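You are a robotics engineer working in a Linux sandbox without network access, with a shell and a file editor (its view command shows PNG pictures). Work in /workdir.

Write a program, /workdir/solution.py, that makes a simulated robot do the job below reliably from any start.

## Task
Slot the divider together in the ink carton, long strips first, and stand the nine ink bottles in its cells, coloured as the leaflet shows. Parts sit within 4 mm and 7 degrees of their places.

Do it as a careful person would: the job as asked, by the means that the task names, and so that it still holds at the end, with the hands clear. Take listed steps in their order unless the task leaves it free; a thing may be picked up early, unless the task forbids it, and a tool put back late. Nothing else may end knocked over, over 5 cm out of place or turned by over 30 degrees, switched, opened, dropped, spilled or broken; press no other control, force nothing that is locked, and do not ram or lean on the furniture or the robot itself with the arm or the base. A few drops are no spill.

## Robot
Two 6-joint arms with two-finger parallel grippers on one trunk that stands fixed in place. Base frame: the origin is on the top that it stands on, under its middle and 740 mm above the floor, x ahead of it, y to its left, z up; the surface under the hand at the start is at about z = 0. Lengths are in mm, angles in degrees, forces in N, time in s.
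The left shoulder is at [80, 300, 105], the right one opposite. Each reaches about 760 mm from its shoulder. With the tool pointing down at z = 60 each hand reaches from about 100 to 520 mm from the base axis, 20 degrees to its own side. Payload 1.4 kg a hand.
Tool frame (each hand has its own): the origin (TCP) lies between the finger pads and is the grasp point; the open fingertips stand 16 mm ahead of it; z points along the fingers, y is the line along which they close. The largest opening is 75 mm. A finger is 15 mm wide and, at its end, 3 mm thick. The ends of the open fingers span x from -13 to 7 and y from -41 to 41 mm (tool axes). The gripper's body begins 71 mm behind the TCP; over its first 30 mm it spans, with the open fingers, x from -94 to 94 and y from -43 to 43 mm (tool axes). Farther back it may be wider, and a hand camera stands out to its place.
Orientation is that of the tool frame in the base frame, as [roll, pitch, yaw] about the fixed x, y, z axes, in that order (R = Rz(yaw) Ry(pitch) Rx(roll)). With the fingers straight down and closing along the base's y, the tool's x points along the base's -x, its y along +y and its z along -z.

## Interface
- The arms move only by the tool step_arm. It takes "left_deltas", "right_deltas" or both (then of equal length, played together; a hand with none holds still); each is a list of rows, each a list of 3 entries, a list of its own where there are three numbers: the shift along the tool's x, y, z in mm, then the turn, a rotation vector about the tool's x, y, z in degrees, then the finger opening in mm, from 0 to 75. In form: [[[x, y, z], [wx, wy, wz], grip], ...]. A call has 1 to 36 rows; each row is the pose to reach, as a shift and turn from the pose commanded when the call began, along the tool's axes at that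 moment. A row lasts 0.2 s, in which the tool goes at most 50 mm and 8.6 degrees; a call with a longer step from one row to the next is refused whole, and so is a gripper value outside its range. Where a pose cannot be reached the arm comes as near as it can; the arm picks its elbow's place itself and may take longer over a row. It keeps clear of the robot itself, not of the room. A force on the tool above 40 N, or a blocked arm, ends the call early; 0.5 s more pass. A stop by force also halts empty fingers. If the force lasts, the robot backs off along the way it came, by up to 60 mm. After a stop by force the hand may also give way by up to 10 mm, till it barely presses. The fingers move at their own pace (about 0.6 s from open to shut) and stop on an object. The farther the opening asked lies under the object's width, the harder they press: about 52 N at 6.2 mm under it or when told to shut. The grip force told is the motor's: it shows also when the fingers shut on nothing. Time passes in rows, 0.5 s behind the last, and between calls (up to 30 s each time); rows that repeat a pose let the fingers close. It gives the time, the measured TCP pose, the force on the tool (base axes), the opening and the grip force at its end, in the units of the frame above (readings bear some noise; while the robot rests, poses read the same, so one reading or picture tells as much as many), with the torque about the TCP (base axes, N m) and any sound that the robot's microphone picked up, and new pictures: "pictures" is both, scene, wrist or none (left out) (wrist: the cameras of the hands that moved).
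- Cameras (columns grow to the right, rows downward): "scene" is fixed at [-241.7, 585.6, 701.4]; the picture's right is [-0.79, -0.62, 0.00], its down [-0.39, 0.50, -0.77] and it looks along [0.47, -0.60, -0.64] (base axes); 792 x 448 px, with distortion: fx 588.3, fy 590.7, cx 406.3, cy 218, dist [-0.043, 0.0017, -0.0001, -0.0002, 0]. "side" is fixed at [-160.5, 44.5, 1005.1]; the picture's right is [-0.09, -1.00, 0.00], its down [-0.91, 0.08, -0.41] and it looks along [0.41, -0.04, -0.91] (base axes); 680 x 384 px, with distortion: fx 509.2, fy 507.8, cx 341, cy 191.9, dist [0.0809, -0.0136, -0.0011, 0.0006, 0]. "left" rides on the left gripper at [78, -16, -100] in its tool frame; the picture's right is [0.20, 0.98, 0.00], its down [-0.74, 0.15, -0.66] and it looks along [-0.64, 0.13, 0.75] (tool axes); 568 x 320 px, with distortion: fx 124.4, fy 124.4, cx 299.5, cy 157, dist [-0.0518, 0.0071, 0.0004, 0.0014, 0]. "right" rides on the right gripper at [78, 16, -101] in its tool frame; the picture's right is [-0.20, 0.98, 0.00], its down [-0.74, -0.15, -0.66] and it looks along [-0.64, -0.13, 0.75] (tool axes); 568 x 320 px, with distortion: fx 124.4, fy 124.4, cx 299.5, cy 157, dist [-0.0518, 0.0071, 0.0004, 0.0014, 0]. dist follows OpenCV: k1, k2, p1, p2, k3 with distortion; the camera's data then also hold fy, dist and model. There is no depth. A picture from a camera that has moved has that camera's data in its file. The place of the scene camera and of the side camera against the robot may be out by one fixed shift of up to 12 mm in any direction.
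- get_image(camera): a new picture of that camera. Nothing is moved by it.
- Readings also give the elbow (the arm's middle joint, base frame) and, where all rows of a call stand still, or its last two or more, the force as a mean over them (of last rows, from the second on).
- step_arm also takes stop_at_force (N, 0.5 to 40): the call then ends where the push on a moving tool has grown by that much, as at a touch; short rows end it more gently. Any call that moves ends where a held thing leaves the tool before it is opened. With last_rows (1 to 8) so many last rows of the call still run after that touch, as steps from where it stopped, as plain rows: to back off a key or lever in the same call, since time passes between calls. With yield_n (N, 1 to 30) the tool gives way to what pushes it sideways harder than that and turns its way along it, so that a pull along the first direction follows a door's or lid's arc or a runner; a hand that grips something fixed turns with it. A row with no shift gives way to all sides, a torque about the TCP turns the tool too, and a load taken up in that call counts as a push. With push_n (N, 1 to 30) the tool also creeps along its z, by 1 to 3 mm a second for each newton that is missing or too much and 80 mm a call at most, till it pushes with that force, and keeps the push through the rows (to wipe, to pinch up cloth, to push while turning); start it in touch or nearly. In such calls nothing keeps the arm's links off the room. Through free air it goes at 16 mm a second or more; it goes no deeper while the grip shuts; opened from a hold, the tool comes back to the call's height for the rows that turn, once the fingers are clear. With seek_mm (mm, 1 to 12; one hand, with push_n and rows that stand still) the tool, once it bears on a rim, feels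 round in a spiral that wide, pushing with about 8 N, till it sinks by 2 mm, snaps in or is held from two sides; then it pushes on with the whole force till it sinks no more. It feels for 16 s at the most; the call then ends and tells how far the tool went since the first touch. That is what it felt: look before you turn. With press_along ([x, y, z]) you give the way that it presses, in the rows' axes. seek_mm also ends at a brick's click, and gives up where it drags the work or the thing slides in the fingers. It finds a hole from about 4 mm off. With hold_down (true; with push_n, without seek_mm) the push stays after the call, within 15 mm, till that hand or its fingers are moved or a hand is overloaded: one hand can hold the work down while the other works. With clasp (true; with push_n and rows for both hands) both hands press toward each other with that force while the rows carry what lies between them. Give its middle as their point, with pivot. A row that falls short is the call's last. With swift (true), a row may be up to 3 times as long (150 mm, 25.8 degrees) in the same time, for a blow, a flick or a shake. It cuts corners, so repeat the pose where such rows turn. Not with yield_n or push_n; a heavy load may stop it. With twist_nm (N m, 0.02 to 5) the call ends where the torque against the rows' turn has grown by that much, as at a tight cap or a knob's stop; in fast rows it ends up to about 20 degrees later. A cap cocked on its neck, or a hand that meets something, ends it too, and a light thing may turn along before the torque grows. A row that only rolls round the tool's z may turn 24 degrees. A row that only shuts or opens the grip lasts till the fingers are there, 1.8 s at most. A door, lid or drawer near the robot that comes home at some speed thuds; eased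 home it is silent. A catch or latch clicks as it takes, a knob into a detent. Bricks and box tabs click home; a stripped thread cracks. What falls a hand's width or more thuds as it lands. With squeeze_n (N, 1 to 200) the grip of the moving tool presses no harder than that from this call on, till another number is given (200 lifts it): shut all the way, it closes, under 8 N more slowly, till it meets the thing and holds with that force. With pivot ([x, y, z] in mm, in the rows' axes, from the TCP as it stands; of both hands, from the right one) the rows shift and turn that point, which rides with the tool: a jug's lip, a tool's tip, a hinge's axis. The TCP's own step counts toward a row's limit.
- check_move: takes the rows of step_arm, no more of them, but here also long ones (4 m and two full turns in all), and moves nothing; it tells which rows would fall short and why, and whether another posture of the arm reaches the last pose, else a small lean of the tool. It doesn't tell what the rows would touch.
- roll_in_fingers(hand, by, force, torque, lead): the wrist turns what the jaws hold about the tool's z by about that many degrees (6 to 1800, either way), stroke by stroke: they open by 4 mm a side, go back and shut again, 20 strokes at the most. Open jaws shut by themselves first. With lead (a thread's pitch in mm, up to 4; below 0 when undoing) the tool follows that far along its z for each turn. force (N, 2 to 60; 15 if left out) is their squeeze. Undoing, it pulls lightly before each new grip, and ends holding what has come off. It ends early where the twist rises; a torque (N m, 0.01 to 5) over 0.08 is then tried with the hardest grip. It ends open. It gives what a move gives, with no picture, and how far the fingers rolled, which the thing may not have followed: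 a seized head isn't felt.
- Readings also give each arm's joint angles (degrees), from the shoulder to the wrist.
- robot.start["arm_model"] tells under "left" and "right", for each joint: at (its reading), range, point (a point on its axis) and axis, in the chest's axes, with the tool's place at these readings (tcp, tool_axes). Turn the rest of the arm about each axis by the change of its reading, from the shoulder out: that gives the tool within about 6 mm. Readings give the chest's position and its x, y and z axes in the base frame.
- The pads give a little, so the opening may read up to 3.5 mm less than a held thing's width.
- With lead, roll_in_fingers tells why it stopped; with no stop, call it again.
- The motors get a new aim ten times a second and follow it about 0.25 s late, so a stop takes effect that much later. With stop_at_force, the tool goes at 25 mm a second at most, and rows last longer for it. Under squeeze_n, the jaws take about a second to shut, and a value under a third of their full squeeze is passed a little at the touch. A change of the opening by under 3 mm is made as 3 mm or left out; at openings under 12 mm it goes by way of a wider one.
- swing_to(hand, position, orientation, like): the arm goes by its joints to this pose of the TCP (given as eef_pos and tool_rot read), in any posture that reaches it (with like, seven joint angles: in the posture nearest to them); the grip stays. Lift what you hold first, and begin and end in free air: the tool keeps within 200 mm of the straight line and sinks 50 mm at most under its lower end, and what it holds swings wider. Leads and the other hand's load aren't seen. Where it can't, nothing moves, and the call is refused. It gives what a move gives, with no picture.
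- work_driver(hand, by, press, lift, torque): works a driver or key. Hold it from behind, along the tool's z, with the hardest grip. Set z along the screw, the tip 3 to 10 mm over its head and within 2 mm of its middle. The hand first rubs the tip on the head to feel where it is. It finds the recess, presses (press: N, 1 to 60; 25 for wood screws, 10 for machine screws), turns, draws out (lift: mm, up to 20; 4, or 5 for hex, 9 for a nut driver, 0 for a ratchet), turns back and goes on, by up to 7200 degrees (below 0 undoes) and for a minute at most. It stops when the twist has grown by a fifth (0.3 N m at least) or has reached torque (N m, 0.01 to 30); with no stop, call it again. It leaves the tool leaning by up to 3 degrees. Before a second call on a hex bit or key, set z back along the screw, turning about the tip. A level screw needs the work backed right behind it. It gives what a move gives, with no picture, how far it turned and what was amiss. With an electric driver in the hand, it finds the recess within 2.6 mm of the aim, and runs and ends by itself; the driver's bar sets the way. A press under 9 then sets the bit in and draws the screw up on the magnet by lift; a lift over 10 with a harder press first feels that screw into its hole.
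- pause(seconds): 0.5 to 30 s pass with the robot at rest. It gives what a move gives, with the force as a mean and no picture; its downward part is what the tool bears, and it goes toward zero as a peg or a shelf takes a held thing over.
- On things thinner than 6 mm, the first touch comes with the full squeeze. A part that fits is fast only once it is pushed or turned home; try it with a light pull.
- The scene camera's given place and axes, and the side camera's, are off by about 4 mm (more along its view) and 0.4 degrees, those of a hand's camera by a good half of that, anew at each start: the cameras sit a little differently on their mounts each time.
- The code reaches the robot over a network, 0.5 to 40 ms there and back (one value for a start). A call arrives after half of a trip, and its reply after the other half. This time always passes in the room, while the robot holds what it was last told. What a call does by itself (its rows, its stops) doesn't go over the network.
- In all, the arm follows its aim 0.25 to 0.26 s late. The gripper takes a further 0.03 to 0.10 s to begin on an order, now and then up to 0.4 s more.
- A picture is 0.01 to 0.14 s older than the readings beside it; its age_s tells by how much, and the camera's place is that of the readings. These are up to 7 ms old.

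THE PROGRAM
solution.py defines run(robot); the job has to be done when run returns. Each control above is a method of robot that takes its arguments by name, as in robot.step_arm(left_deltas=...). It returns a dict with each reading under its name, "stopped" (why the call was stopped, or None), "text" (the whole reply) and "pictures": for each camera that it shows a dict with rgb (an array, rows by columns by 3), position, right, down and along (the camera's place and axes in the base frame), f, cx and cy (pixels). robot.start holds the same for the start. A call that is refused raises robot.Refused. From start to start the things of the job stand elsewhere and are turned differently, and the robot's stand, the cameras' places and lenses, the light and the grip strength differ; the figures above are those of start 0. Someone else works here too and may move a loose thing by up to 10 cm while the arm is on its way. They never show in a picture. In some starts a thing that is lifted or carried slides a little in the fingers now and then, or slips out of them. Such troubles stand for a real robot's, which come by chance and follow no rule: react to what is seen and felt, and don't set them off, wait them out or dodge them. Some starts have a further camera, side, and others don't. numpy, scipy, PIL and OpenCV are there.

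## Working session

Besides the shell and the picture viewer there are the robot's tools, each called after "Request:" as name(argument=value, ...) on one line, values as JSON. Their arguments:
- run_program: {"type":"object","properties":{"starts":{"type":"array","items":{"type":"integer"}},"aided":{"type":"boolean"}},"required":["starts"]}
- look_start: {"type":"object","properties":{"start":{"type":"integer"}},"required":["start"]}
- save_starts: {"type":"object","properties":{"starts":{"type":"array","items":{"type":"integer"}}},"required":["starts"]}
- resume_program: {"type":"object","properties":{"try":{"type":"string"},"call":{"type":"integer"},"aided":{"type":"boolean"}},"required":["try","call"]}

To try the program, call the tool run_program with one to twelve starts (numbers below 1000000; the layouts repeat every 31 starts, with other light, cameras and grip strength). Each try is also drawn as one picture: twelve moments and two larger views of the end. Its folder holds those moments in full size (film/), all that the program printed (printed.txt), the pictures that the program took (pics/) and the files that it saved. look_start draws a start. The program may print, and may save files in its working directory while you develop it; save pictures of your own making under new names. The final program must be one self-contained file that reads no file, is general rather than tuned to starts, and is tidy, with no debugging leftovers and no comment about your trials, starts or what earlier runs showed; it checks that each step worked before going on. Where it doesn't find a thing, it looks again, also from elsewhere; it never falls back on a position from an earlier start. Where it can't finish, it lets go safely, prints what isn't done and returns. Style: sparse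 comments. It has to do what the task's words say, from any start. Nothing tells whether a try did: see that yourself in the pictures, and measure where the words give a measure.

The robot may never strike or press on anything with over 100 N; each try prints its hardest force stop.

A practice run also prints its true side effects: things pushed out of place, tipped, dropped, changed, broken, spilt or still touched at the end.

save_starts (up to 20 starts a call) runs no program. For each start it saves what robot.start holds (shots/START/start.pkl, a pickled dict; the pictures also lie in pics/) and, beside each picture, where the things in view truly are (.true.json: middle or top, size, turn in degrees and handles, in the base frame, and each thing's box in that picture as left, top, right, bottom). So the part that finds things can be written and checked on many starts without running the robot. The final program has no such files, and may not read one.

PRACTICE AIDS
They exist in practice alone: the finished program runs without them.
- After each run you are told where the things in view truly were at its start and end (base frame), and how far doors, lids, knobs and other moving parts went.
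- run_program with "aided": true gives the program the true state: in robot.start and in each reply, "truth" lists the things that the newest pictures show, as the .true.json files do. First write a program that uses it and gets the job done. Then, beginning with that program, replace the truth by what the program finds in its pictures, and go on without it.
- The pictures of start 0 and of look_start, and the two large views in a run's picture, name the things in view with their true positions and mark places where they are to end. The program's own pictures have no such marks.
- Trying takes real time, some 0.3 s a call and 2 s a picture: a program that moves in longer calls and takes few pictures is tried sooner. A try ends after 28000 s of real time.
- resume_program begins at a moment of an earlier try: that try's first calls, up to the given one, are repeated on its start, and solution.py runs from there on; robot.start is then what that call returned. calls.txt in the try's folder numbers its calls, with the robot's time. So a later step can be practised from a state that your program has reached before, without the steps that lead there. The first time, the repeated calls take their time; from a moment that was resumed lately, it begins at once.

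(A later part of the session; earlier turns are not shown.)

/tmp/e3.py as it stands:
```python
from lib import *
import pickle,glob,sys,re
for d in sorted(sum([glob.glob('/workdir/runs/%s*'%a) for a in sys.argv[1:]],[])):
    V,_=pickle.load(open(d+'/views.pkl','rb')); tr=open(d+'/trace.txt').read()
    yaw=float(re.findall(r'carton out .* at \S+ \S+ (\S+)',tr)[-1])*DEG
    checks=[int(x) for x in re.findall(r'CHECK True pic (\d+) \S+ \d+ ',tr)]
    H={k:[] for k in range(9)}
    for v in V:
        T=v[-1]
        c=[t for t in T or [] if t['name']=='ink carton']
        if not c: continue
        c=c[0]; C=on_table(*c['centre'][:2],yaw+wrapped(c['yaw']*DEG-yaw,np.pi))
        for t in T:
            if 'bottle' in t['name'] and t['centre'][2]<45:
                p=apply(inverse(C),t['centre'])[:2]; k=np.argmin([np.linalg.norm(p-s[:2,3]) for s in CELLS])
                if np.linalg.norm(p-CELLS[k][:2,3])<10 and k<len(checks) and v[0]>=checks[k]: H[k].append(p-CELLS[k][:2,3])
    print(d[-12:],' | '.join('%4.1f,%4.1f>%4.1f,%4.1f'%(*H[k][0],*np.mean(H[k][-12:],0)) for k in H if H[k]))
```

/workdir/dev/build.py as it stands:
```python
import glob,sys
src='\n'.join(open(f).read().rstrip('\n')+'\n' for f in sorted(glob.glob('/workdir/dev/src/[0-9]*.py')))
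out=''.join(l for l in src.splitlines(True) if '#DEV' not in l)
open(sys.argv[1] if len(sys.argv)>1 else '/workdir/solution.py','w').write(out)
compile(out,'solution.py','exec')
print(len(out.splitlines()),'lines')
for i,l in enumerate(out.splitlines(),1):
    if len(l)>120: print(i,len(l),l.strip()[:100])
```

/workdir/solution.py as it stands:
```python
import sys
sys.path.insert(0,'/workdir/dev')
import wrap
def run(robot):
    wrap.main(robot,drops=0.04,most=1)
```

Request:
run_program(starts=[237,214,239,240,241,242,243,244,245,246], aided=true)

```text
start 237: the program ran to its end; ended at 840 s after 629 calls; force stops 0; side effects: none; picture: runs/032_start237/film.png
truly, at the start (base frame, mm): ink carton middle [199.0, 170.0, 25.0], turned 168.0 degrees; long divider strip middle [165.0, 409.0, 33.0], turned -126.0 degrees; short divider strip middle [237.0, 357.0, 33.0], turned -126.0 degrees; long divider strip middle [201.0, 383.0, 33.0], turned -126.0 degrees; short divider strip middle [272.0, 332.0, 33.0], turned -126.0 degrees; red ink bottle middle [210.0, -93.0, 40.0], turned -139.0 degrees; green ink bottle middle [57.0, -98.0, 40.0], turned -18.0 degrees; blue ink bottle middle [299.0, -138.0, 40.0], turned 112.0 degrees; green ink bottle middle [343.0, 79.0, 40.0], turned 4.0 degrees; yellow ink bottle middle [466.0, -179.0, 40.0], turned -141.0 degrees; green ink bottle middle [170.0, -22.0, 40.0], turned -102.0 degrees; blue ink bottle middle [399.0, 280.0, 40.0], turned 125.0 degrees; green ink bottle middle [397.0, -18.0, 40.0], turned -168.0 degrees; red ink bottle middle [253.0, -272.0, 40.0], turned -101.0 degrees; ink carton leaflet middle [559.0, 161.0, 133.0], turned -86.0 degrees; strip stand middle [219.0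, 370.0, 11.0], turned -126.0 degrees
truly, at the end (base frame, mm): ink carton middle [203.0, 183.0, 25.0], turned 168.0 degrees; long divider strip middle [198.0, 161.0, 25.0], turned 168.0 degrees; short divider strip middle [177.0, 189.0, 25.0], turned 77.0 degrees; long divider strip middle [208.0, 207.0, 25.0], turned 169.0 degrees; short divider strip middle [229.0, 179.0, 25.0], turned 78.0 degrees; red ink bottle middle [264.0, 218.0, 43.0], turned -60.0 degrees; green ink bottle middle [193.0, 136.0, 43.0], turned 0.0 degrees; blue ink bottle middle [247.0, 126.0, 43.0], turned 142.0 degrees; green ink bottle middle [212.0, 229.0, 43.0], turned 50.0 degrees; yellow ink bottle middle [203.0, 184.0, 43.0], turned -79.0 degrees; green ink bottle middle [151.0, 195.0, 43.0], turned -114.0 degrees; blue ink bottle middle [163.0, 240.0, 43.0], turned 112.0 degrees; green ink bottle middle [255.0, 172.0, 43.0], turned -137.0 degrees; red ink bottle middle [141.0, 148.0, 43.0], turned -8.0 degrees; strip stand middle [220.0, 369.0, 11.0], turned -126.0 degrees; red plug middle [303.0, 502.0, 7.0], turned -90.0 degrees
Done: the divider is built and the nine bottles stand in their cells.
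worst long 2: 1.0 mm 0 deg | short 2: 1.5 mm 0 deg | bottle 9: 2.1 mm 0 deg
real time 1063 s, 209 pictures

start 214: the program ran to its end; ended at 984 s after 636 calls; force stops 0; side effects: none; picture: runs/032_start214/film.png
truly, at the start (base frame, mm): ink carton middle [414.0, -388.0, 25.0], turned 177.0 degrees; long divider strip middle [261.0, -140.0, 33.0], turned -79.0 degrees; short divider strip middle [347.0, -123.0, 33.0], turned -79.0 degrees; long divider strip middle [304.0, -131.0, 33.0], turned -79.0 degrees; short divider strip middle [390.0, -114.0, 33.0], turned -79.0 degrees; red ink bottle middle [110.0, -511.0, 40.0], turned -149.0 degrees; green ink bottle middle [273.0, -361.0, 40.0], turned -49.0 degrees; blue ink bottle middle [296.0, -691.0, 40.0], turned 57.0 degrees; green ink bottle middle [409.0, -527.0, 40.0], turned -78.0 degrees; yellow ink bottle middle [357.0, -614.0, 40.0], turned -77.0 degrees; green ink bottle middle [149.0, -364.0, 40.0], turned 92.0 degrees; blue ink bottle middle [265.0, -272.0, 40.0], turned 148.0 degrees; green ink bottle middle [478.0, -539.0, 40.0], turned 69.0 degrees; red ink bottle middle [225.0, -572.0, 40.0], turned 174.0 degrees; blue plug middle [404.0, 238.0, 7.0], turned -90.0 degrees; blue plug middle [404.0, 152.0, 7.0], turned -90.0 degrees
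truly, at the end (base frame, mm): ink carton middle [420.0, -357.0, 25.0], turned 176.0 degrees; long divider strip middle [418.0, -379.0, 25.0], turned 176.0 degrees; short divider strip middle [392.0, -354.0, 25.0], turned 85.0 degrees; long divider strip middle [421.0, -333.0, 25.0], turned 176.0 degrees; short divider strip middle [446.0, -358.0, 25.0], turned 86.0 degrees; red ink bottle middle [364.0, -398.0, 43.0], turned -78.0 degrees; green ink bottle middle [424.0, -311.0, 43.0], turned -38.0 degrees; blue ink bottle middle [468.0, -407.0, 43.0], turned 116.0 degrees; green ink bottle middle [367.0, -353.0, 43.0], turned -54.0 degrees; yellow ink bottle middle [419.0, -357.0, 43.0], turned -12.0 degrees; green ink bottle middle [416.0, -404.0, 43.0], turned 116.0 degrees; blue ink bottle middle [370.0, -307.0, 43.0], turned 143.0 degrees; green ink bottle middle [475.0, -361.0, 43.0], turned 90.0 degrees; red ink bottle middle [476.0, -314.0, 43.0], turned -129.0 degrees; blue lead middle [291.0, 195.0, 3.0]; blue plug middle [404.0, 238.0, 7.0], turned -90.0 degrees
Done: the divider is built and the nine bottles stand in their cells.
worst long 2: 1.5 mm 0 deg | short 2: 1.9 mm 0 deg | bottle 9: 2.2 mm 0 deg
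real time 1254 s, 215 pictures

start 239: the program ran to its end; ended at 941 s after 604 calls; force stops 0; side effects: none; picture: runs/032_start239/film.png
truly, at the start (base frame, mm): ink carton middle [318.0, 159.0, 25.0], turned 178.0 degrees; long divider strip middle [218.0, 364.0, 33.0], turned -102.0 degrees; short divider strip middle [304.0, 346.0, 33.0], turned -102.0 degrees; long divider strip middle [261.0, 355.0, 33.0], turned -102.0 degrees; short divider strip middle [347.0, 337.0, 33.0], turned -102.0 degrees; red ink bottle middle [236.0, -153.0, 40.0], turned -73.0 degrees; green ink bottle middle [156.0, 40.0, 40.0], turned -70.0 degrees; blue ink bottle middle [482.0, -139.0, 40.0], turned 4.0 degrees; green ink bottle middle [384.0, -1.0, 40.0], turned 8.0 degrees; yellow ink bottle middle [251.0, 15.0, 40.0], turned -13.0 degrees; green ink bottle middle [162.0, 179.0, 40.0], turned -1.0 degrees; blue ink bottle middle [251.0, -223.0, 40.0], turned 138.0 degrees; green ink bottle middle [276.0, -76.0, 40.0], turned 68.0 degrees; red ink bottle middle [94.0, -72.0, 40.0], turned 0.0 degrees; strip stand middle [283.0, 350.0, 11.0], turned -102.0 degrees; ink carton leaflet middle [542.0, 157.0, 133.0], turned -91.0 degrees
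truly, at the end (base frame, mm): ink carton middle [316.0, 177.0, 25.0], turned -179.0 degrees; long divider strip middle [316.0, 154.0, 25.0], turned -179.0 degrees; short divider strip middle [290.0, 176.0, 25.0], turned 91.0 degrees; long divider strip middle [316.0, 200.0, 25.0], turned -177.0 degrees; short divider strip middle [342.0, 177.0, 25.0], turned 91.0 degrees; red ink bottle middle [265.0, 128.0, 43.0], turned -39.0 degrees; green ink bottle middle [264.0, 176.0, 43.0], turned -37.0 degrees; blue ink bottle middle [261.0, 220.0, 43.0], turned 51.0 degrees; green ink bottle middle [319.0, 129.0, 43.0], turned 159.0 degrees; yellow ink bottle middle [316.0, 178.0, 43.0], turned 7.0 degrees; green ink bottle middle [315.0, 223.0, 43.0], turned 16.0 degrees; blue ink bottle middle [370.0, 131.0, 43.0], turned -175.0 degrees; green ink bottle middle [367.0, 179.0, 43.0], turned 87.0 degrees; red ink bottle middle [368.0, 225.0, 43.0], turned 94.0 degrees; strip stand middle [285.0, 350.0, 11.0], turned -102.0 degrees; red plug middle [303.0, 502.0, 7.0], turned -90.0 degrees
Done: the divider is built and the nine bottles stand in their cells.
worst long 2: 0.6 mm 0 deg | short 2: 0.7 mm 0 deg | bottle 9: 3.3 mm 0 deg
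real time 1198 s, 205 pictures

start 240: the program ran to its end; ended at 692 s after 494 calls; force stops 0; side effects: none; picture: runs/032_start240/film.png
truly, at the start (base frame, mm): ink carton middle [221.0, -38.0, 25.0], turned 176.0 degrees; long divider strip middle [250.0, 255.0, 33.0], turned -123.0 degrees; short divider strip middle [324.0, 206.0, 33.0], turned -123.0 degrees; long divider strip middle [287.0, 230.0, 33.0], turned -123.0 degrees; short divider strip middle [361.0, 182.0, 33.0], turned -123.0 degrees; red ink bottle middle [228.0, -307.0, 40.0], turned 48.0 degrees; green ink bottle middle [107.0, 100.0, 40.0], turned -111.0 degrees; blue ink bottle middle [-25.0, -122.0, 40.0], turned 65.0 degrees; green ink bottle middle [390.0, -79.0, 40.0], turned -144.0 degrees; yellow ink bottle middle [385.0, -225.0, 40.0], turned -112.0 degrees; green ink bottle middle [158.0, -168.0, 40.0], turned 162.0 degrees; blue ink bottle middle [377.0, 36.0, 40.0], turned -77.0 degrees; green ink bottle middle [290.0, -221.0, 40.0], turned 25.0 degrees; red ink bottle middle [90.0, -83.0, 40.0], turned 49.0 degrees; strip stand middle [305.0, 218.0, 11.0], turned -123.0 degrees; red plug middle [303.0, 402.0, 7.0], turned -90.0 degrees
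truly, at the end (base frame, mm): ink carton middle [223.0, -25.0, 25.0], turned 177.0 degrees; long divider strip middle [221.0, -48.0, 25.0], turned 176.0 degrees; short divider strip middle [196.0, -23.0, 25.0], turned 86.0 degrees; long divider strip middle [224.0, -2.0, 25.0], turned 177.0 degrees; short divider strip middle [248.0, -27.0, 25.0], turned 87.0 degrees; red ink bottle middle [166.0, -70.0, 43.0], turned 152.0 degrees; green ink bottle middle [170.0, -20.0, 43.0], turned -144.0 degrees; blue ink bottle middle [274.0, -75.0, 43.0], turned 34.0 degrees; green ink bottle middle [276.0, -26.0, 43.0], turned -131.0 degrees; yellow ink bottle middle [222.0, -26.0, 43.0], turned -70.0 degrees; green ink bottle middle [225.0, 21.0, 43.0], turned -170.0 degrees; blue ink bottle middle [173.0, 24.0, 43.0], turned -93.0 degrees; green ink bottle middle [219.0, -74.0, 43.0], turned 67.0 degrees; red ink bottle middle [277.0, 19.0, 43.0], turned 124.0 degrees; red lead middle [191.0, 445.0, 3.0]; red plug middle [303.0, 402.0, 7.0], turned -90.0 degrees
Done: the divider is built and the nine bottles stand in their cells.
worst long 2: 0.9 mm 0 deg | short 2: 1.6 mm 0 deg | bottle 9: 2.6 mm 0 deg
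real time 940 s, 175 pictures

start 241: the program ran to its end; ended at 796 s after 535 calls; force stops 0; side effects: none; picture: runs/032_start241/film.png
truly, at the start (base frame, mm): ink carton middle [295.0, -219.0, 25.0], turned -86.0 degrees; long divider strip middle [252.0, 6.0, 33.0], turned -114.0 degrees; short divider strip middle [333.0, -30.0, 33.0], turned -114.0 degrees; long divider strip middle [293.0, -12.0, 33.0], turned -114.0 degrees; short divider strip middle [373.0, -48.0, 33.0], turned -114.0 degrees; red ink bottle middle [480.0, -336.0, 40.0], turned -179.0 degrees; green ink bottle middle [280.0, -487.0, 40.0], turned -126.0 degrees; blue ink bottle middle [488.0, -564.0, 40.0], turned -150.0 degrees; green ink bottle middle [490.0, -150.0, 40.0], turned 46.0 degrees; yellow ink bottle middle [491.0, -481.0, 40.0], turned -70.0 degrees; green ink bottle middle [354.0, -404.0, 40.0], turned 89.0 degrees; blue ink bottle middle [363.0, -598.0, 40.0], turned 25.0 degrees; green ink bottle middle [461.0, -262.0, 40.0], turned 33.0 degrees; red ink bottle middle [204.0, -385.0, 40.0], turned -56.0 degrees; blue plug middle [404.0, 252.0, 7.0], turned -90.0 degrees; blue plug middle [404.0, 338.0, 7.0], turned -90.0 degrees
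truly, at the end (base frame, mm): ink carton middle [286.0, -225.0, 25.0], turned -83.0 degrees; long divider strip middle [309.0, -222.0, 25.0], turned -82.0 degrees; short divider strip middle [289.0, -251.0, 25.0], turned -173.0 degrees; long divider strip middle [262.0, -228.0, 25.0], turned -84.0 degrees; short divider strip middle [282.0, -199.0, 25.0], turned -173.0 degrees; red ink bottle middle [338.0, -272.0, 43.0], turned -171.0 degrees; green ink bottle middle [332.0, -219.0, 43.0], turned -58.0 degrees; blue ink bottle middle [325.0, -167.0, 43.0], turned -99.0 degrees; green ink bottle middle [279.0, -173.0, 43.0], turned 61.0 degrees; yellow ink bottle middle [286.0, -226.0, 43.0], turned -31.0 degrees; green ink bottle middle [290.0, -278.0, 43.0], turned 114.0 degrees; blue ink bottle middle [246.0, -284.0, 43.0], turned 77.0 degrees; green ink bottle middle [239.0, -232.0, 43.0], turned 85.0 degrees; red ink bottle middle [234.0, -179.0, 43.0], turned 75.0 degrees; blue lead middle [291.0, 295.0, 3.0]; blue plug middle [404.0, 338.0, 7.0], turned -90.0 degrees
Done: the divider is built and the nine bottles stand in their cells.
worst long 2: 0.7 mm 0 deg | short 2: 0.8 mm 0 deg | bottle 9: 2.5 mm 0 deg
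real time 1092 s, 192 pictures

start 242: the program ran to its end; ended at 1214 s after 707 calls; force stops 0; side effects: none; picture: runs/032_start242/film.png
truly, at the start (base frame, mm): ink carton middle [418.0, -231.0, 25.0], turned 83.0 degrees; long divider strip middle [216.0, 21.0, 33.0], turned -128.0 degrees; short divider strip middle [285.0, -33.0, 33.0], turned -128.0 degrees; long divider strip middle [250.0, -6.0, 33.0], turned -128.0 degrees; short divider strip middle [320.0, -60.0, 33.0], turned -128.0 degrees; red ink bottle middle [168.0, -307.0, 40.0], turned -70.0 degrees; green ink bottle middle [357.0, -438.0, 40.0], turned -87.0 degrees; blue ink bottle middle [355.0, -578.0, 40.0], turned -161.0 degrees; green ink bottle middle [359.0, -372.0, 40.0], turned -3.0 degrees; yellow ink bottle middle [540.0, -435.0, 40.0], turned 101.0 degrees; green ink bottle middle [235.0, -311.0, 40.0], turned 67.0 degrees; blue ink bottle middle [570.0, -616.0, 40.0], turned 157.0 degrees; green ink bottle middle [436.0, -497.0, 40.0], turned -112.0 degrees; red ink bottle middle [175.0, -493.0, 40.0], turned -160.0 degrees; blue plug middle [404.0, 252.0, 7.0], turned -90.0 degrees; blue plug middle [404.0, 338.0, 7.0], turned -90.0 degrees
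truly, at the end (base frame, mm): ink carton middle [411.0, -237.0, 25.0], turned 86.0 degrees; long divider strip middle [434.0, -240.0, 25.0], turned -92.0 degrees; short divider strip middle [409.0, -264.0, 25.0], turned 176.0 degrees; long divider strip middle [387.0, -236.0, 25.0], turned -93.0 degrees; short divider strip middle [412.0, -212.0, 25.0], turned 175.0 degrees; red ink bottle middle [367.0, -181.0, 43.0], turned 22.0 degrees; green ink bottle middle [412.0, -185.0, 43.0], turned -45.0 degrees; blue ink bottle middle [360.0, -288.0, 43.0], turned -120.0 degrees; green ink bottle middle [364.0, -235.0, 43.0], turned 53.0 degrees; yellow ink bottle middle [411.0, -238.0, 43.0], turned 127.0 degrees; green ink bottle middle [406.0, -290.0, 43.0], turned 75.0 degrees; blue ink bottle middle [460.0, -187.0, 43.0], turned -167.0 degrees; green ink bottle middle [457.0, -241.0, 43.0], turned -78.0 degrees; red ink bottle middle [454.0, -294.0, 43.0], turned -70.0 degrees; blue lead middle [291.0, 295.0, 3.0]; blue plug middle [404.0, 338.0, 7.0], turned -90.0 degrees
Done: the divider is built and the nine bottles stand in their cells.
worst long 2: 1.4 mm 0 deg | short 2: 1.7 mm 0 deg | bottle 9: 2.9 mm 0 deg
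real time 1555 s, 233 pictures

start 243: the program ran to its end; ended at 783 s after 554 calls; force stops 0; side effects: none; picture: runs/032_start243/film.png
truly, at the start (base frame, mm): ink carton middle [396.0, -313.0, 25.0], turned 177.0 degrees; long divider strip middle [210.0, -143.0, 33.0], turned -93.0 degrees; short divider strip middle [297.0, -148.0, 33.0], turned -93.0 degrees; long divider strip middle [253.0, -145.0, 33.0], turned -93.0 degrees; short divider strip middle [341.0, -150.0, 33.0], turned -93.0 degrees; red ink bottle middle [262.0, -621.0, 40.0], turned -127.0 degrees; green ink bottle middle [192.0, -365.0, 40.0], turned 139.0 degrees; blue ink bottle middle [448.0, -752.0, 40.0], turned -92.0 degrees; green ink bottle middle [464.0, -486.0, 40.0], turned -168.0 degrees; yellow ink bottle middle [379.0, -559.0, 40.0], turned -142.0 degrees; green ink bottle middle [246.0, -272.0, 40.0], turned 68.0 degrees; blue ink bottle middle [268.0, -492.0, 40.0], turned -153.0 degrees; green ink bottle middle [605.0, -562.0, 40.0], turned -130.0 degrees; red ink bottle middle [131.0, -535.0, 40.0], turned -138.0 degrees; blue plug middle [404.0, 238.0, 7.0], turned -90.0 degrees; blue plug middle [404.0, 152.0, 7.0], turned -90.0 degrees
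truly, at the end (base frame, mm): ink carton middle [390.0, -311.0, 25.0], turned -180.0 degrees; long divider strip middle [389.0, -334.0, 25.0], turned 179.0 degrees; short divider strip middle [363.0, -310.0, 25.0], turned -91.0 degrees; long divider strip middle [390.0, -287.0, 25.0], turned -180.0 degrees; short divider strip middle [416.0, -311.0, 25.0], turned 90.0 degrees; red ink bottle middle [444.0, -264.0, 43.0], turned -65.0 degrees; green ink bottle middle [445.0, -311.0, 43.0], turned -162.0 degrees; blue ink bottle middle [445.0, -358.0, 43.0], turned -49.0 degrees; green ink bottle middle [338.0, -310.0, 43.0], turned -140.0 degrees; yellow ink bottle middle [388.0, -310.0, 43.0], turned -96.0 degrees; green ink bottle middle [390.0, -264.0, 43.0], turned 69.0 degrees; blue ink bottle middle [337.0, -265.0, 43.0], turned -107.0 degrees; green ink bottle middle [391.0, -358.0, 43.0], turned -102.0 degrees; red ink bottle middle [336.0, -358.0, 43.0], turned -61.0 degrees; blue lead middle [291.0, 195.0, 3.0]; strip stand middle [276.0, -147.0, 11.0], turned -94.0 degrees
Done: the divider is built and the nine bottles stand in their cells.
worst long 2: 1.1 mm 0 deg | short 2: 1.1 mm 0 deg | bottle 9: 2.3 mm 0 deg
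real time 965 s, 184 pictures

start 244: the program ran to its end; ended at 756 s after 538 calls; force stops 0; side effects: none; picture: runs/032_start244/film.png
truly, at the start (base frame, mm): ink carton middle [284.0, -248.0, 25.0], turned 90.0 degrees; long divider strip middle [245.0, -15.0, 33.0], turned -83.0 degrees; short divider strip middle [332.0, -4.0, 33.0], turned -83.0 degrees; long divider strip middle [289.0, -9.0, 33.0], turned -83.0 degrees; short divider strip middle [376.0, 2.0, 33.0], turned -83.0 degrees; red ink bottle middle [410.0, -159.0, 40.0], turned 145.0 degrees; green ink bottle middle [172.0, -132.0, 40.0], turned 82.0 degrees; blue ink bottle middle [332.0, -656.0, 40.0], turned -74.0 degrees; green ink bottle middle [456.0, -334.0, 40.0], turned 27.0 degrees; yellow ink bottle middle [386.0, -512.0, 40.0], turned 84.0 degrees; green ink bottle middle [211.0, -425.0, 40.0], turned 27.0 degrees; blue ink bottle middle [529.0, -560.0, 40.0], turned 39.0 degrees; green ink bottle middle [378.0, -412.0, 40.0], turned 100.0 degrees; red ink bottle middle [213.0, -505.0, 40.0], turned -39.0 degrees; blue plug middle [404.0, 252.0, 7.0], turned -90.0 degrees; blue plug middle [404.0, 338.0, 7.0], turned -90.0 degrees
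truly, at the end (base frame, mm): ink carton middle [287.0, -255.0, 25.0], turned 89.0 degrees; long divider strip middle [264.0, -254.0, 25.0], turned -91.0 degrees; short divider strip middle [288.0, -228.0, 25.0], turned 178.0 degrees; long divider strip middle [311.0, -255.0, 25.0], turned -90.0 degrees; short divider strip middle [287.0, -281.0, 25.0], turned 179.0 degrees; red ink bottle middle [332.0, -310.0, 43.0], turned 128.0 degrees; green ink bottle middle [335.0, -254.0, 43.0], turned 22.0 degrees; blue ink bottle middle [241.0, -307.0, 43.0], turned -46.0 degrees; green ink bottle middle [288.0, -308.0, 43.0], turned 26.0 degrees; yellow ink bottle middle [287.0, -254.0, 43.0], turned 116.0 degrees; green ink bottle middle [242.0, -254.0, 43.0], turned 81.0 degrees; blue ink bottle middle [337.0, -203.0, 43.0], turned 82.0 degrees; green ink bottle middle [288.0, -201.0, 43.0], turned 129.0 degrees; red ink bottle middle [240.0, -200.0, 43.0], turned 23.0 degrees; blue lead middle [291.0, 295.0, 3.0]; blue plug middle [404.0, 338.0, 7.0], turned -90.0 degrees
Done: the divider is built and the nine bottles stand in their cells.
worst long 2: 0.8 mm 0 deg | short 2: 0.7 mm 0 deg | bottle 9: 2.1 mm 0 deg
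real time 990 s, 184 pictures

start 245: the program ran to its end; ended at 913 s after 670 calls; force stops 0; side effects: none; picture: runs/032_start245/film.png
truly, at the start (base frame, mm): ink carton middle [414.0, -388.0, 25.0], turned 177.0 degrees; long divider strip middle [261.0, -140.0, 33.0], turned -79.0 degrees; short divider strip middle [347.0, -123.0, 33.0], turned -79.0 degrees; long divider strip middle [304.0, -131.0, 33.0], turned -79.0 degrees; short divider strip middle [390.0, -114.0, 33.0], turned -79.0 degrees; red ink bottle middle [110.0, -511.0, 40.0], turned -149.0 degrees; green ink bottle middle [273.0, -361.0, 40.0], turned -49.0 degrees; blue ink bottle middle [296.0, -691.0, 40.0], turned 57.0 degrees; green ink bottle middle [409.0, -527.0, 40.0], turned -78.0 degrees; yellow ink bottle middle [357.0, -614.0, 40.0], turned -77.0 degrees; green ink bottle middle [149.0, -364.0, 40.0], turned 92.0 degrees; blue ink bottle middle [265.0, -272.0, 40.0], turned 148.0 degrees; green ink bottle middle [478.0, -539.0, 40.0], turned 69.0 degrees; red ink bottle middle [225.0, -572.0, 40.0], turned 174.0 degrees; blue plug middle [404.0, 238.0, 7.0], turned -90.0 degrees; blue plug middle [404.0, 152.0, 7.0], turned -90.0 degrees
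truly, at the end (base frame, mm): ink carton middle [408.0, -367.0, 25.0], turned 176.0 degrees; long divider strip middle [406.0, -390.0, 25.0], turned 177.0 degrees; short divider strip middle [381.0, -365.0, 25.0], turned 86.0 degrees; long divider strip middle [408.0, -343.0, 25.0], turned 177.0 degrees; short divider strip middle [433.0, -368.0, 25.0], turned 86.0 degrees; red ink bottle middle [352.0, -410.0, 43.0], turned -122.0 degrees; green ink bottle middle [410.0, -321.0, 43.0], turned -38.0 degrees; blue ink bottle middle [457.0, -415.0, 43.0], turned 116.0 degrees; green ink bottle middle [356.0, -365.0, 43.0], turned -53.0 degrees; yellow ink bottle middle [407.0, -366.0, 43.0], turned -34.0 degrees; green ink bottle middle [405.0, -414.0, 43.0], turned 117.0 degrees; blue ink bottle middle [357.0, -317.0, 43.0], turned 146.0 degrees; green ink bottle middle [460.0, -371.0, 43.0], turned 94.0 degrees; red ink bottle middle [462.0, -324.0, 43.0], turned -128.0 degrees; blue lead middle [291.0, 195.0, 3.0]; blue plug middle [404.0, 238.0, 7.0], turned -90.0 degrees
Done: the divider is built and the nine bottles stand in their cells.
worst long 2: 1.7 mm 0 deg | short 2: 1.7 mm 0 deg | bottle 9: 2.7 mm 0 deg
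real time 1149 s, 229 pictures

start 246: the program ran to its end; ended at 815 s after 574 calls; force stops 0; side effects: none; picture: runs/032_start246/film.png
truly, at the start (base frame, mm): ink carton middle [250.0, 51.0, 25.0], turned -90.0 degrees; long divider strip middle [255.0, 255.0, 33.0], turned -108.0 degrees; short divider strip middle [339.0, 227.0, 33.0], turned -108.0 degrees; long divider strip middle [297.0, 241.0, 33.0], turned -108.0 degrees; short divider strip middle [380.0, 213.0, 33.0], turned -108.0 degrees; red ink bottle middle [264.0, -345.0, 40.0], turned -51.0 degrees; green ink bottle middle [131.0, 192.0, 40.0], turned -53.0 degrees; blue ink bottle middle [292.0, -137.0, 40.0], turned -169.0 degrees; green ink bottle middle [362.0, -98.0, 40.0], turned 52.0 degrees; yellow ink bottle middle [403.0, -245.0, 40.0], turned -114.0 degrees; green ink bottle middle [110.0, 62.0, 40.0], turned -111.0 degrees; blue ink bottle middle [23.0, -108.0, 40.0], turned -50.0 degrees; green ink bottle middle [391.0, 97.0, 40.0], turned 30.0 degrees; red ink bottle middle [292.0, -222.0, 40.0], turned -41.0 degrees; strip stand middle [318.0, 234.0, 11.0], turned -108.0 degrees; red plug middle [303.0, 402.0, 7.0], turned -90.0 degrees
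truly, at the end (base frame, mm): ink carton middle [238.0, 54.0, 25.0], turned -91.0 degrees; long divider strip middle [261.0, 54.0, 25.0], turned 89.0 degrees; short divider strip middle [238.0, 27.0, 25.0], turned 178.0 degrees; long divider strip middle [215.0, 54.0, 25.0], turned 89.0 degrees; short divider strip middle [239.0, 80.0, 25.0], turned 179.0 degrees; red ink bottle middle [284.0, 0.0, 43.0], turned 11.0 degrees; green ink bottle middle [239.0, 105.0, 43.0], turned -82.0 degrees; blue ink bottle middle [191.0, 0.0, 43.0], turned -124.0 degrees; green ink bottle middle [284.0, 52.0, 43.0], turned 113.0 degrees; yellow ink bottle middle [238.0, 54.0, 43.0], turned -38.0 degrees; green ink bottle middle [192.0, 56.0, 43.0], turned -125.0 degrees; blue ink bottle middle [286.0, 105.0, 43.0], turned -93.0 degrees; green ink bottle middle [238.0, 2.0, 43.0], turned 12.0 degrees; red ink bottle middle [193.0, 107.0, 43.0], turned 20.0 degrees; red plug middle [303.0, 402.0, 7.0], turned -90.0 degrees; red lead middle [191.0, 445.0, 3.0]
Done: the divider is built and the nine bottles stand in their cells.
worst long 2: 0.6 mm 0 deg | short 2: 0.7 mm 0 deg | bottle 9: 2.1 mm 0 deg
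real time 1042 s, 194 pictures
```

```bash
cd /workdir/runs; for d in 032_*; do echo == $d; grep -h "NOTE\|DROP\|ToDrag\|ASIDE\|TRUE" $d/trace.txt | cut -c1-110; done; cd ../dev; PYTHONPATH=.:$PYTHONPATH python /tmp/e3.py 032 | cut -c1-200
```

```text
== 032_start214
 634 NOTE centre 2.5 -0.3 0.0
 677 DROP in 3.0 s
 682 NOTE FORCED: the held thing left the tool
 801 TRUE fallen y(364.0 -546.0 19.0)t92
 842 NOTE the yellow bottle is not in its seat
 848 PLAN yellow ByCap call 364 right cost 11.5 tilt -63 x 8 pick 150 place -150 ASIDE [ 260. -500.    0.] Fal
 988 NOTE centre -5.2 -0.8 -0.0
1059 NOTE centre -3.5 1.8 -0.0
1172 NOTE centre -3.1 3.1 -0.0
== 032_start237
 452 NOTE centre 3.3 0.9 0.0
 481 NOTE centre 3.3 0.7 0.0
 516 NOTE centre 2.8 0.2 0.0
 695 NOTE first edge caught
 777 NOTE centre -2.4 1.6 0.0
 814 NOTE centre -2.6 0.9 -0.0
1028 NOTE centre -1.9 2.8 0.0
== 032_start239
 496 NOTE centre -2.2 -0.9 0.0
 544 NOTE the green has moved
 725 NOTE centre -2.6 2.8 -0.0
 752 NOTE centre -3.1 0.2 0.0
 859 DROP in 4.2 s
 865 NOTE FORCED: the held thing left the tool
 936 TRUE fallen g(258.0 -52.0 19.0)t92
 996 NOTE the green bottle is not in its seat
1040 PLAN green ByCap call 508 left cost 1.9 tilt 63 x -7 pick 0 place -75 ASIDE [140. -10.   0.] Fallen [254.
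== 032_start240
 655 NOTE centre 0.9 2.7 0.0
== 032_start241
 450 NOTE centre 1.5 -2.5 0.0
 677 NOTE the green is no longer there
 786 TRUE fallen
 916 NOTE centre 0.0 3.3 -0.0
 943 NOTE centre -0.1 3.1 -0.0
1020 NOTE centre 0.1 3.7 -0.0
== 032_start242
 492 NOTE stopped in row 8 (right hand): the held thing left the tool; the commanded pose is now the measured 
 582 TRUE fallen
 657 NOTE the red bottle is not in its seat
 729 NOTE centre 1.6 -2.1 0.0
 830 NOTE centre 1.3 2.5 0.0
 884 DROP in 1.0 s
 887 NOTE FORCED: the held thing left the tool
 966 TRUE fallen
1038 NOTE the yellow bottle is not in its seat
1185 NOTE stopped in row 5 (right hand): the held thing left the tool; the commanded pose is now the measured 
1239 TRUE fallen r(231.0 -404.0 19.0)t92
1291 NOTE the red bottle is not in its seat
1302 PLAN red ByCap call 557 right cost 2.2 tilt 63 x -7 pick -0 place -15 ASIDE [ 390. -410.    0.] Fallen [ 
1486 NOTE centre 0.2 2.9 -0.0
== 032_start243
 574 NOTE centre -2.2 0.6 0.0
 881 NOTE centre -3.0 1.6 -0.0
== 032_start244
 632 NOTE centre -1.6 4.2 0.0
 723 NOTE centre 0.2 3.4 0.0
 887 NOTE the green has moved
== 032_start245
 699 NOTE centre 3.0 0.1 0.0
 728 NOTE centre 2.6 -0.6 0.0
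 801 NOTE centre 4.6 -0.1 0.0
 898 NOTE centre -1.9 -2.8 -0.0
 934 NOTE centre 2.6 0.2 0.0
 953 DROP in 2.7 s
 960 NOTE FORCED: the held thing left the tool
1073 NOTE centre -2.1 1.9 -0.0
== 032_start246
 471 NOTE centre -2.6 -0.4 0.0
 615 NOTE centre 2.2 1.5 -0.0
 640 NOTE centre 2.7 1.2 -0.0
 731 NOTE centre 2.5 -0.3 0.0
 841 NOTE centre -1.7 -2.0 0.0
032_start214 -0.1,-1.3>-0.4,-0.6 |  1.0,-0.7> 0.7,-0.3 |  0.0, 0.8>-0.1,-0.2 |  2.8,-0.4>-0.1, 0.3 | -2.2, 1.8>-1.0,-0.1 | -4.0, 2.3> 2.2,-0.4 | -0.0, 2.2>-0.0, 2.2 | -3.9, 2.6>-0.7,-0.2 | -1.8, 2.5>-
032_start237  2.2,-0.2> 2.2,-0.2 |  4.3,-0.1>-0.8, 0.0 |  0.4, 0.1>-1.0,-0.9 | -0.2,-0.1>-0.2, 0.3 | -1.0,-0.2>-0.1, 0.3 | -1.8,-0.4>-0.6,-0.8 |  0.2, 2.0>-0.2,-0.8 | -0.0,-1.1> 0.1,-1.7 | -1.5, 1.7>-
032_start239 -1.0,-3.0>-1.2,-3.0 | -0.2,-1.0>-0.9,-1.0 | -2.2,-0.9>-0.2, 0.1 | -1.0, 0.9> 1.0,-0.1 | -1.0, 1.0> 0.0, 1.0 | -1.0, 2.1>-2.0, 1.1 |  0.2,-0.1> 1.2,-1.1 | -0.8, 1.0> 2.2,-1.0 | -0.8,-0.9>-
032_start240  1.0,-2.2> 1.4,-0.6 | -0.2,-0.9> 0.5,-0.9 | -0.4,-0.2>-0.5,-0.2 |  0.8, 2.3> 0.7, 2.3 |  0.9, 2.0>-0.1,-0.3 | -1.9,-0.3> 0.9, 1.8 |  0.3, 2.2>-0.7,-0.9 |  0.5,-0.0>-0.5,-1.4 |  1.5,-0.2> 
032_start241 -0.1,-0.2>-0.7,-0.1 |  0.6,-2.8>-1.2, 0.5 | -1.0,-1.0>-1.0,-1.0 | -0.1, 2.5>-0.1, 2.5 | -0.9, 1.1>-1.0, 0.1 | -0.4, 1.6>-0.5, 0.6 |  0.0, 1.1> 0.1, 1.8 | -0.4, 2.7> 0.3, 0.6 | -0.2, 1.2>-
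032_start242 -0.3,-1.6>-0.9, 0.9 | -0.3, 0.1>-0.7, 0.0 |  1.9,-1.1>-0.4, 0.8 |  0.6, 3.4>-0.2, 1.9 | -0.0, 0.0>-1.0, 0.6 | -0.1, 2.7>-1.0, 2.0 | -0.9, 0.1>-1.4, 0.8 | -0.7, 2.9>-1.4, 1.6 |  0.2, 2.6> 
032_start243 -0.8,-0.9>-0.6,-1.0 |  1.0, 0.0> 0.0, 0.0 | -2.0, 0.0> 0.5, 0.0 |  1.0, 1.0> 1.0, 1.5 | -2.0, 0.0>-2.8, 1.0 |  0.0, 1.0> 2.0, 0.0 | -1.0,-1.0>-1.0, 0.0 | -3.0, 1.0> 1.0, 0.0 |  2.0, 1.0> 
032_start244  0.4, 1.3> 0.1, 2.1 | -1.7, 1.0>-1.8, 1.0 |  0.4,-1.1> 1.2,-0.4 | -1.2, 4.1>-1.0, 0.1 | -0.0, 1.0>-1.0,-0.0 |  0.0, 0.9>-0.0, 1.9 | -1.2, 0.0>-1.2,-1.0 | -0.2, 1.0>-0.2, 2.0 | -0.2, 0.9>-
032_start245 -0.3,-0.5>-1.4,-0.7 | -0.3, 0.1>-1.2,-1.0 | -2.1,-1.3>-2.1,-0.3 |  1.0,-1.6> 1.0,-1.6 |  3.1,-0.8>-1.1, 0.9 | -4.0, 1.4>-1.8,-0.4 |  0.1, 1.2> 0.1, 0.2 | -0.9, 1.8> 0.3,-0.1 | -0.8, 2.5>-
032_start246 -0.8, 0.1>-1.8,-0.9 | -1.8,-0.0> 0.3,-1.0 | -0.8,-0.1>-0.8,-0.6 |  1.0, 2.1> 1.0,-0.9 |  2.0, 1.0> 0.0, 0.0 |  1.0, 1.9>-2.0,-0.1 |  0.8, 0.1>-0.2, 0.7 | -1.2, 1.0>-1.2, 1.0 | -0.2, 0.9>-
```

```bash
cd /workdir/dev; python build.py; wc /workdir/solution.py; grep -n "DEV\|import \|open(\|truth" /workdir/solution.py | head -40
```

```text
2017 lines
  2017  12329 101398 /workdir/solution.py
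6:import contextlib
7:import functools
8:import itertools
9:from collections import Counter, namedtuple
11:import cv2
12:import numpy as np
13:from scipy.ndimage import distance_transform_edt, gaussian_filter1d, maximum_filter
14:from scipy.spatial import ConvexHull
15:from scipy.spatial.transform import Rotation
1660:    def into_open(self, kind):
1708:                (to_drag, self.into_open(to_drag)), (kind, seat), (kind, upright)]
```

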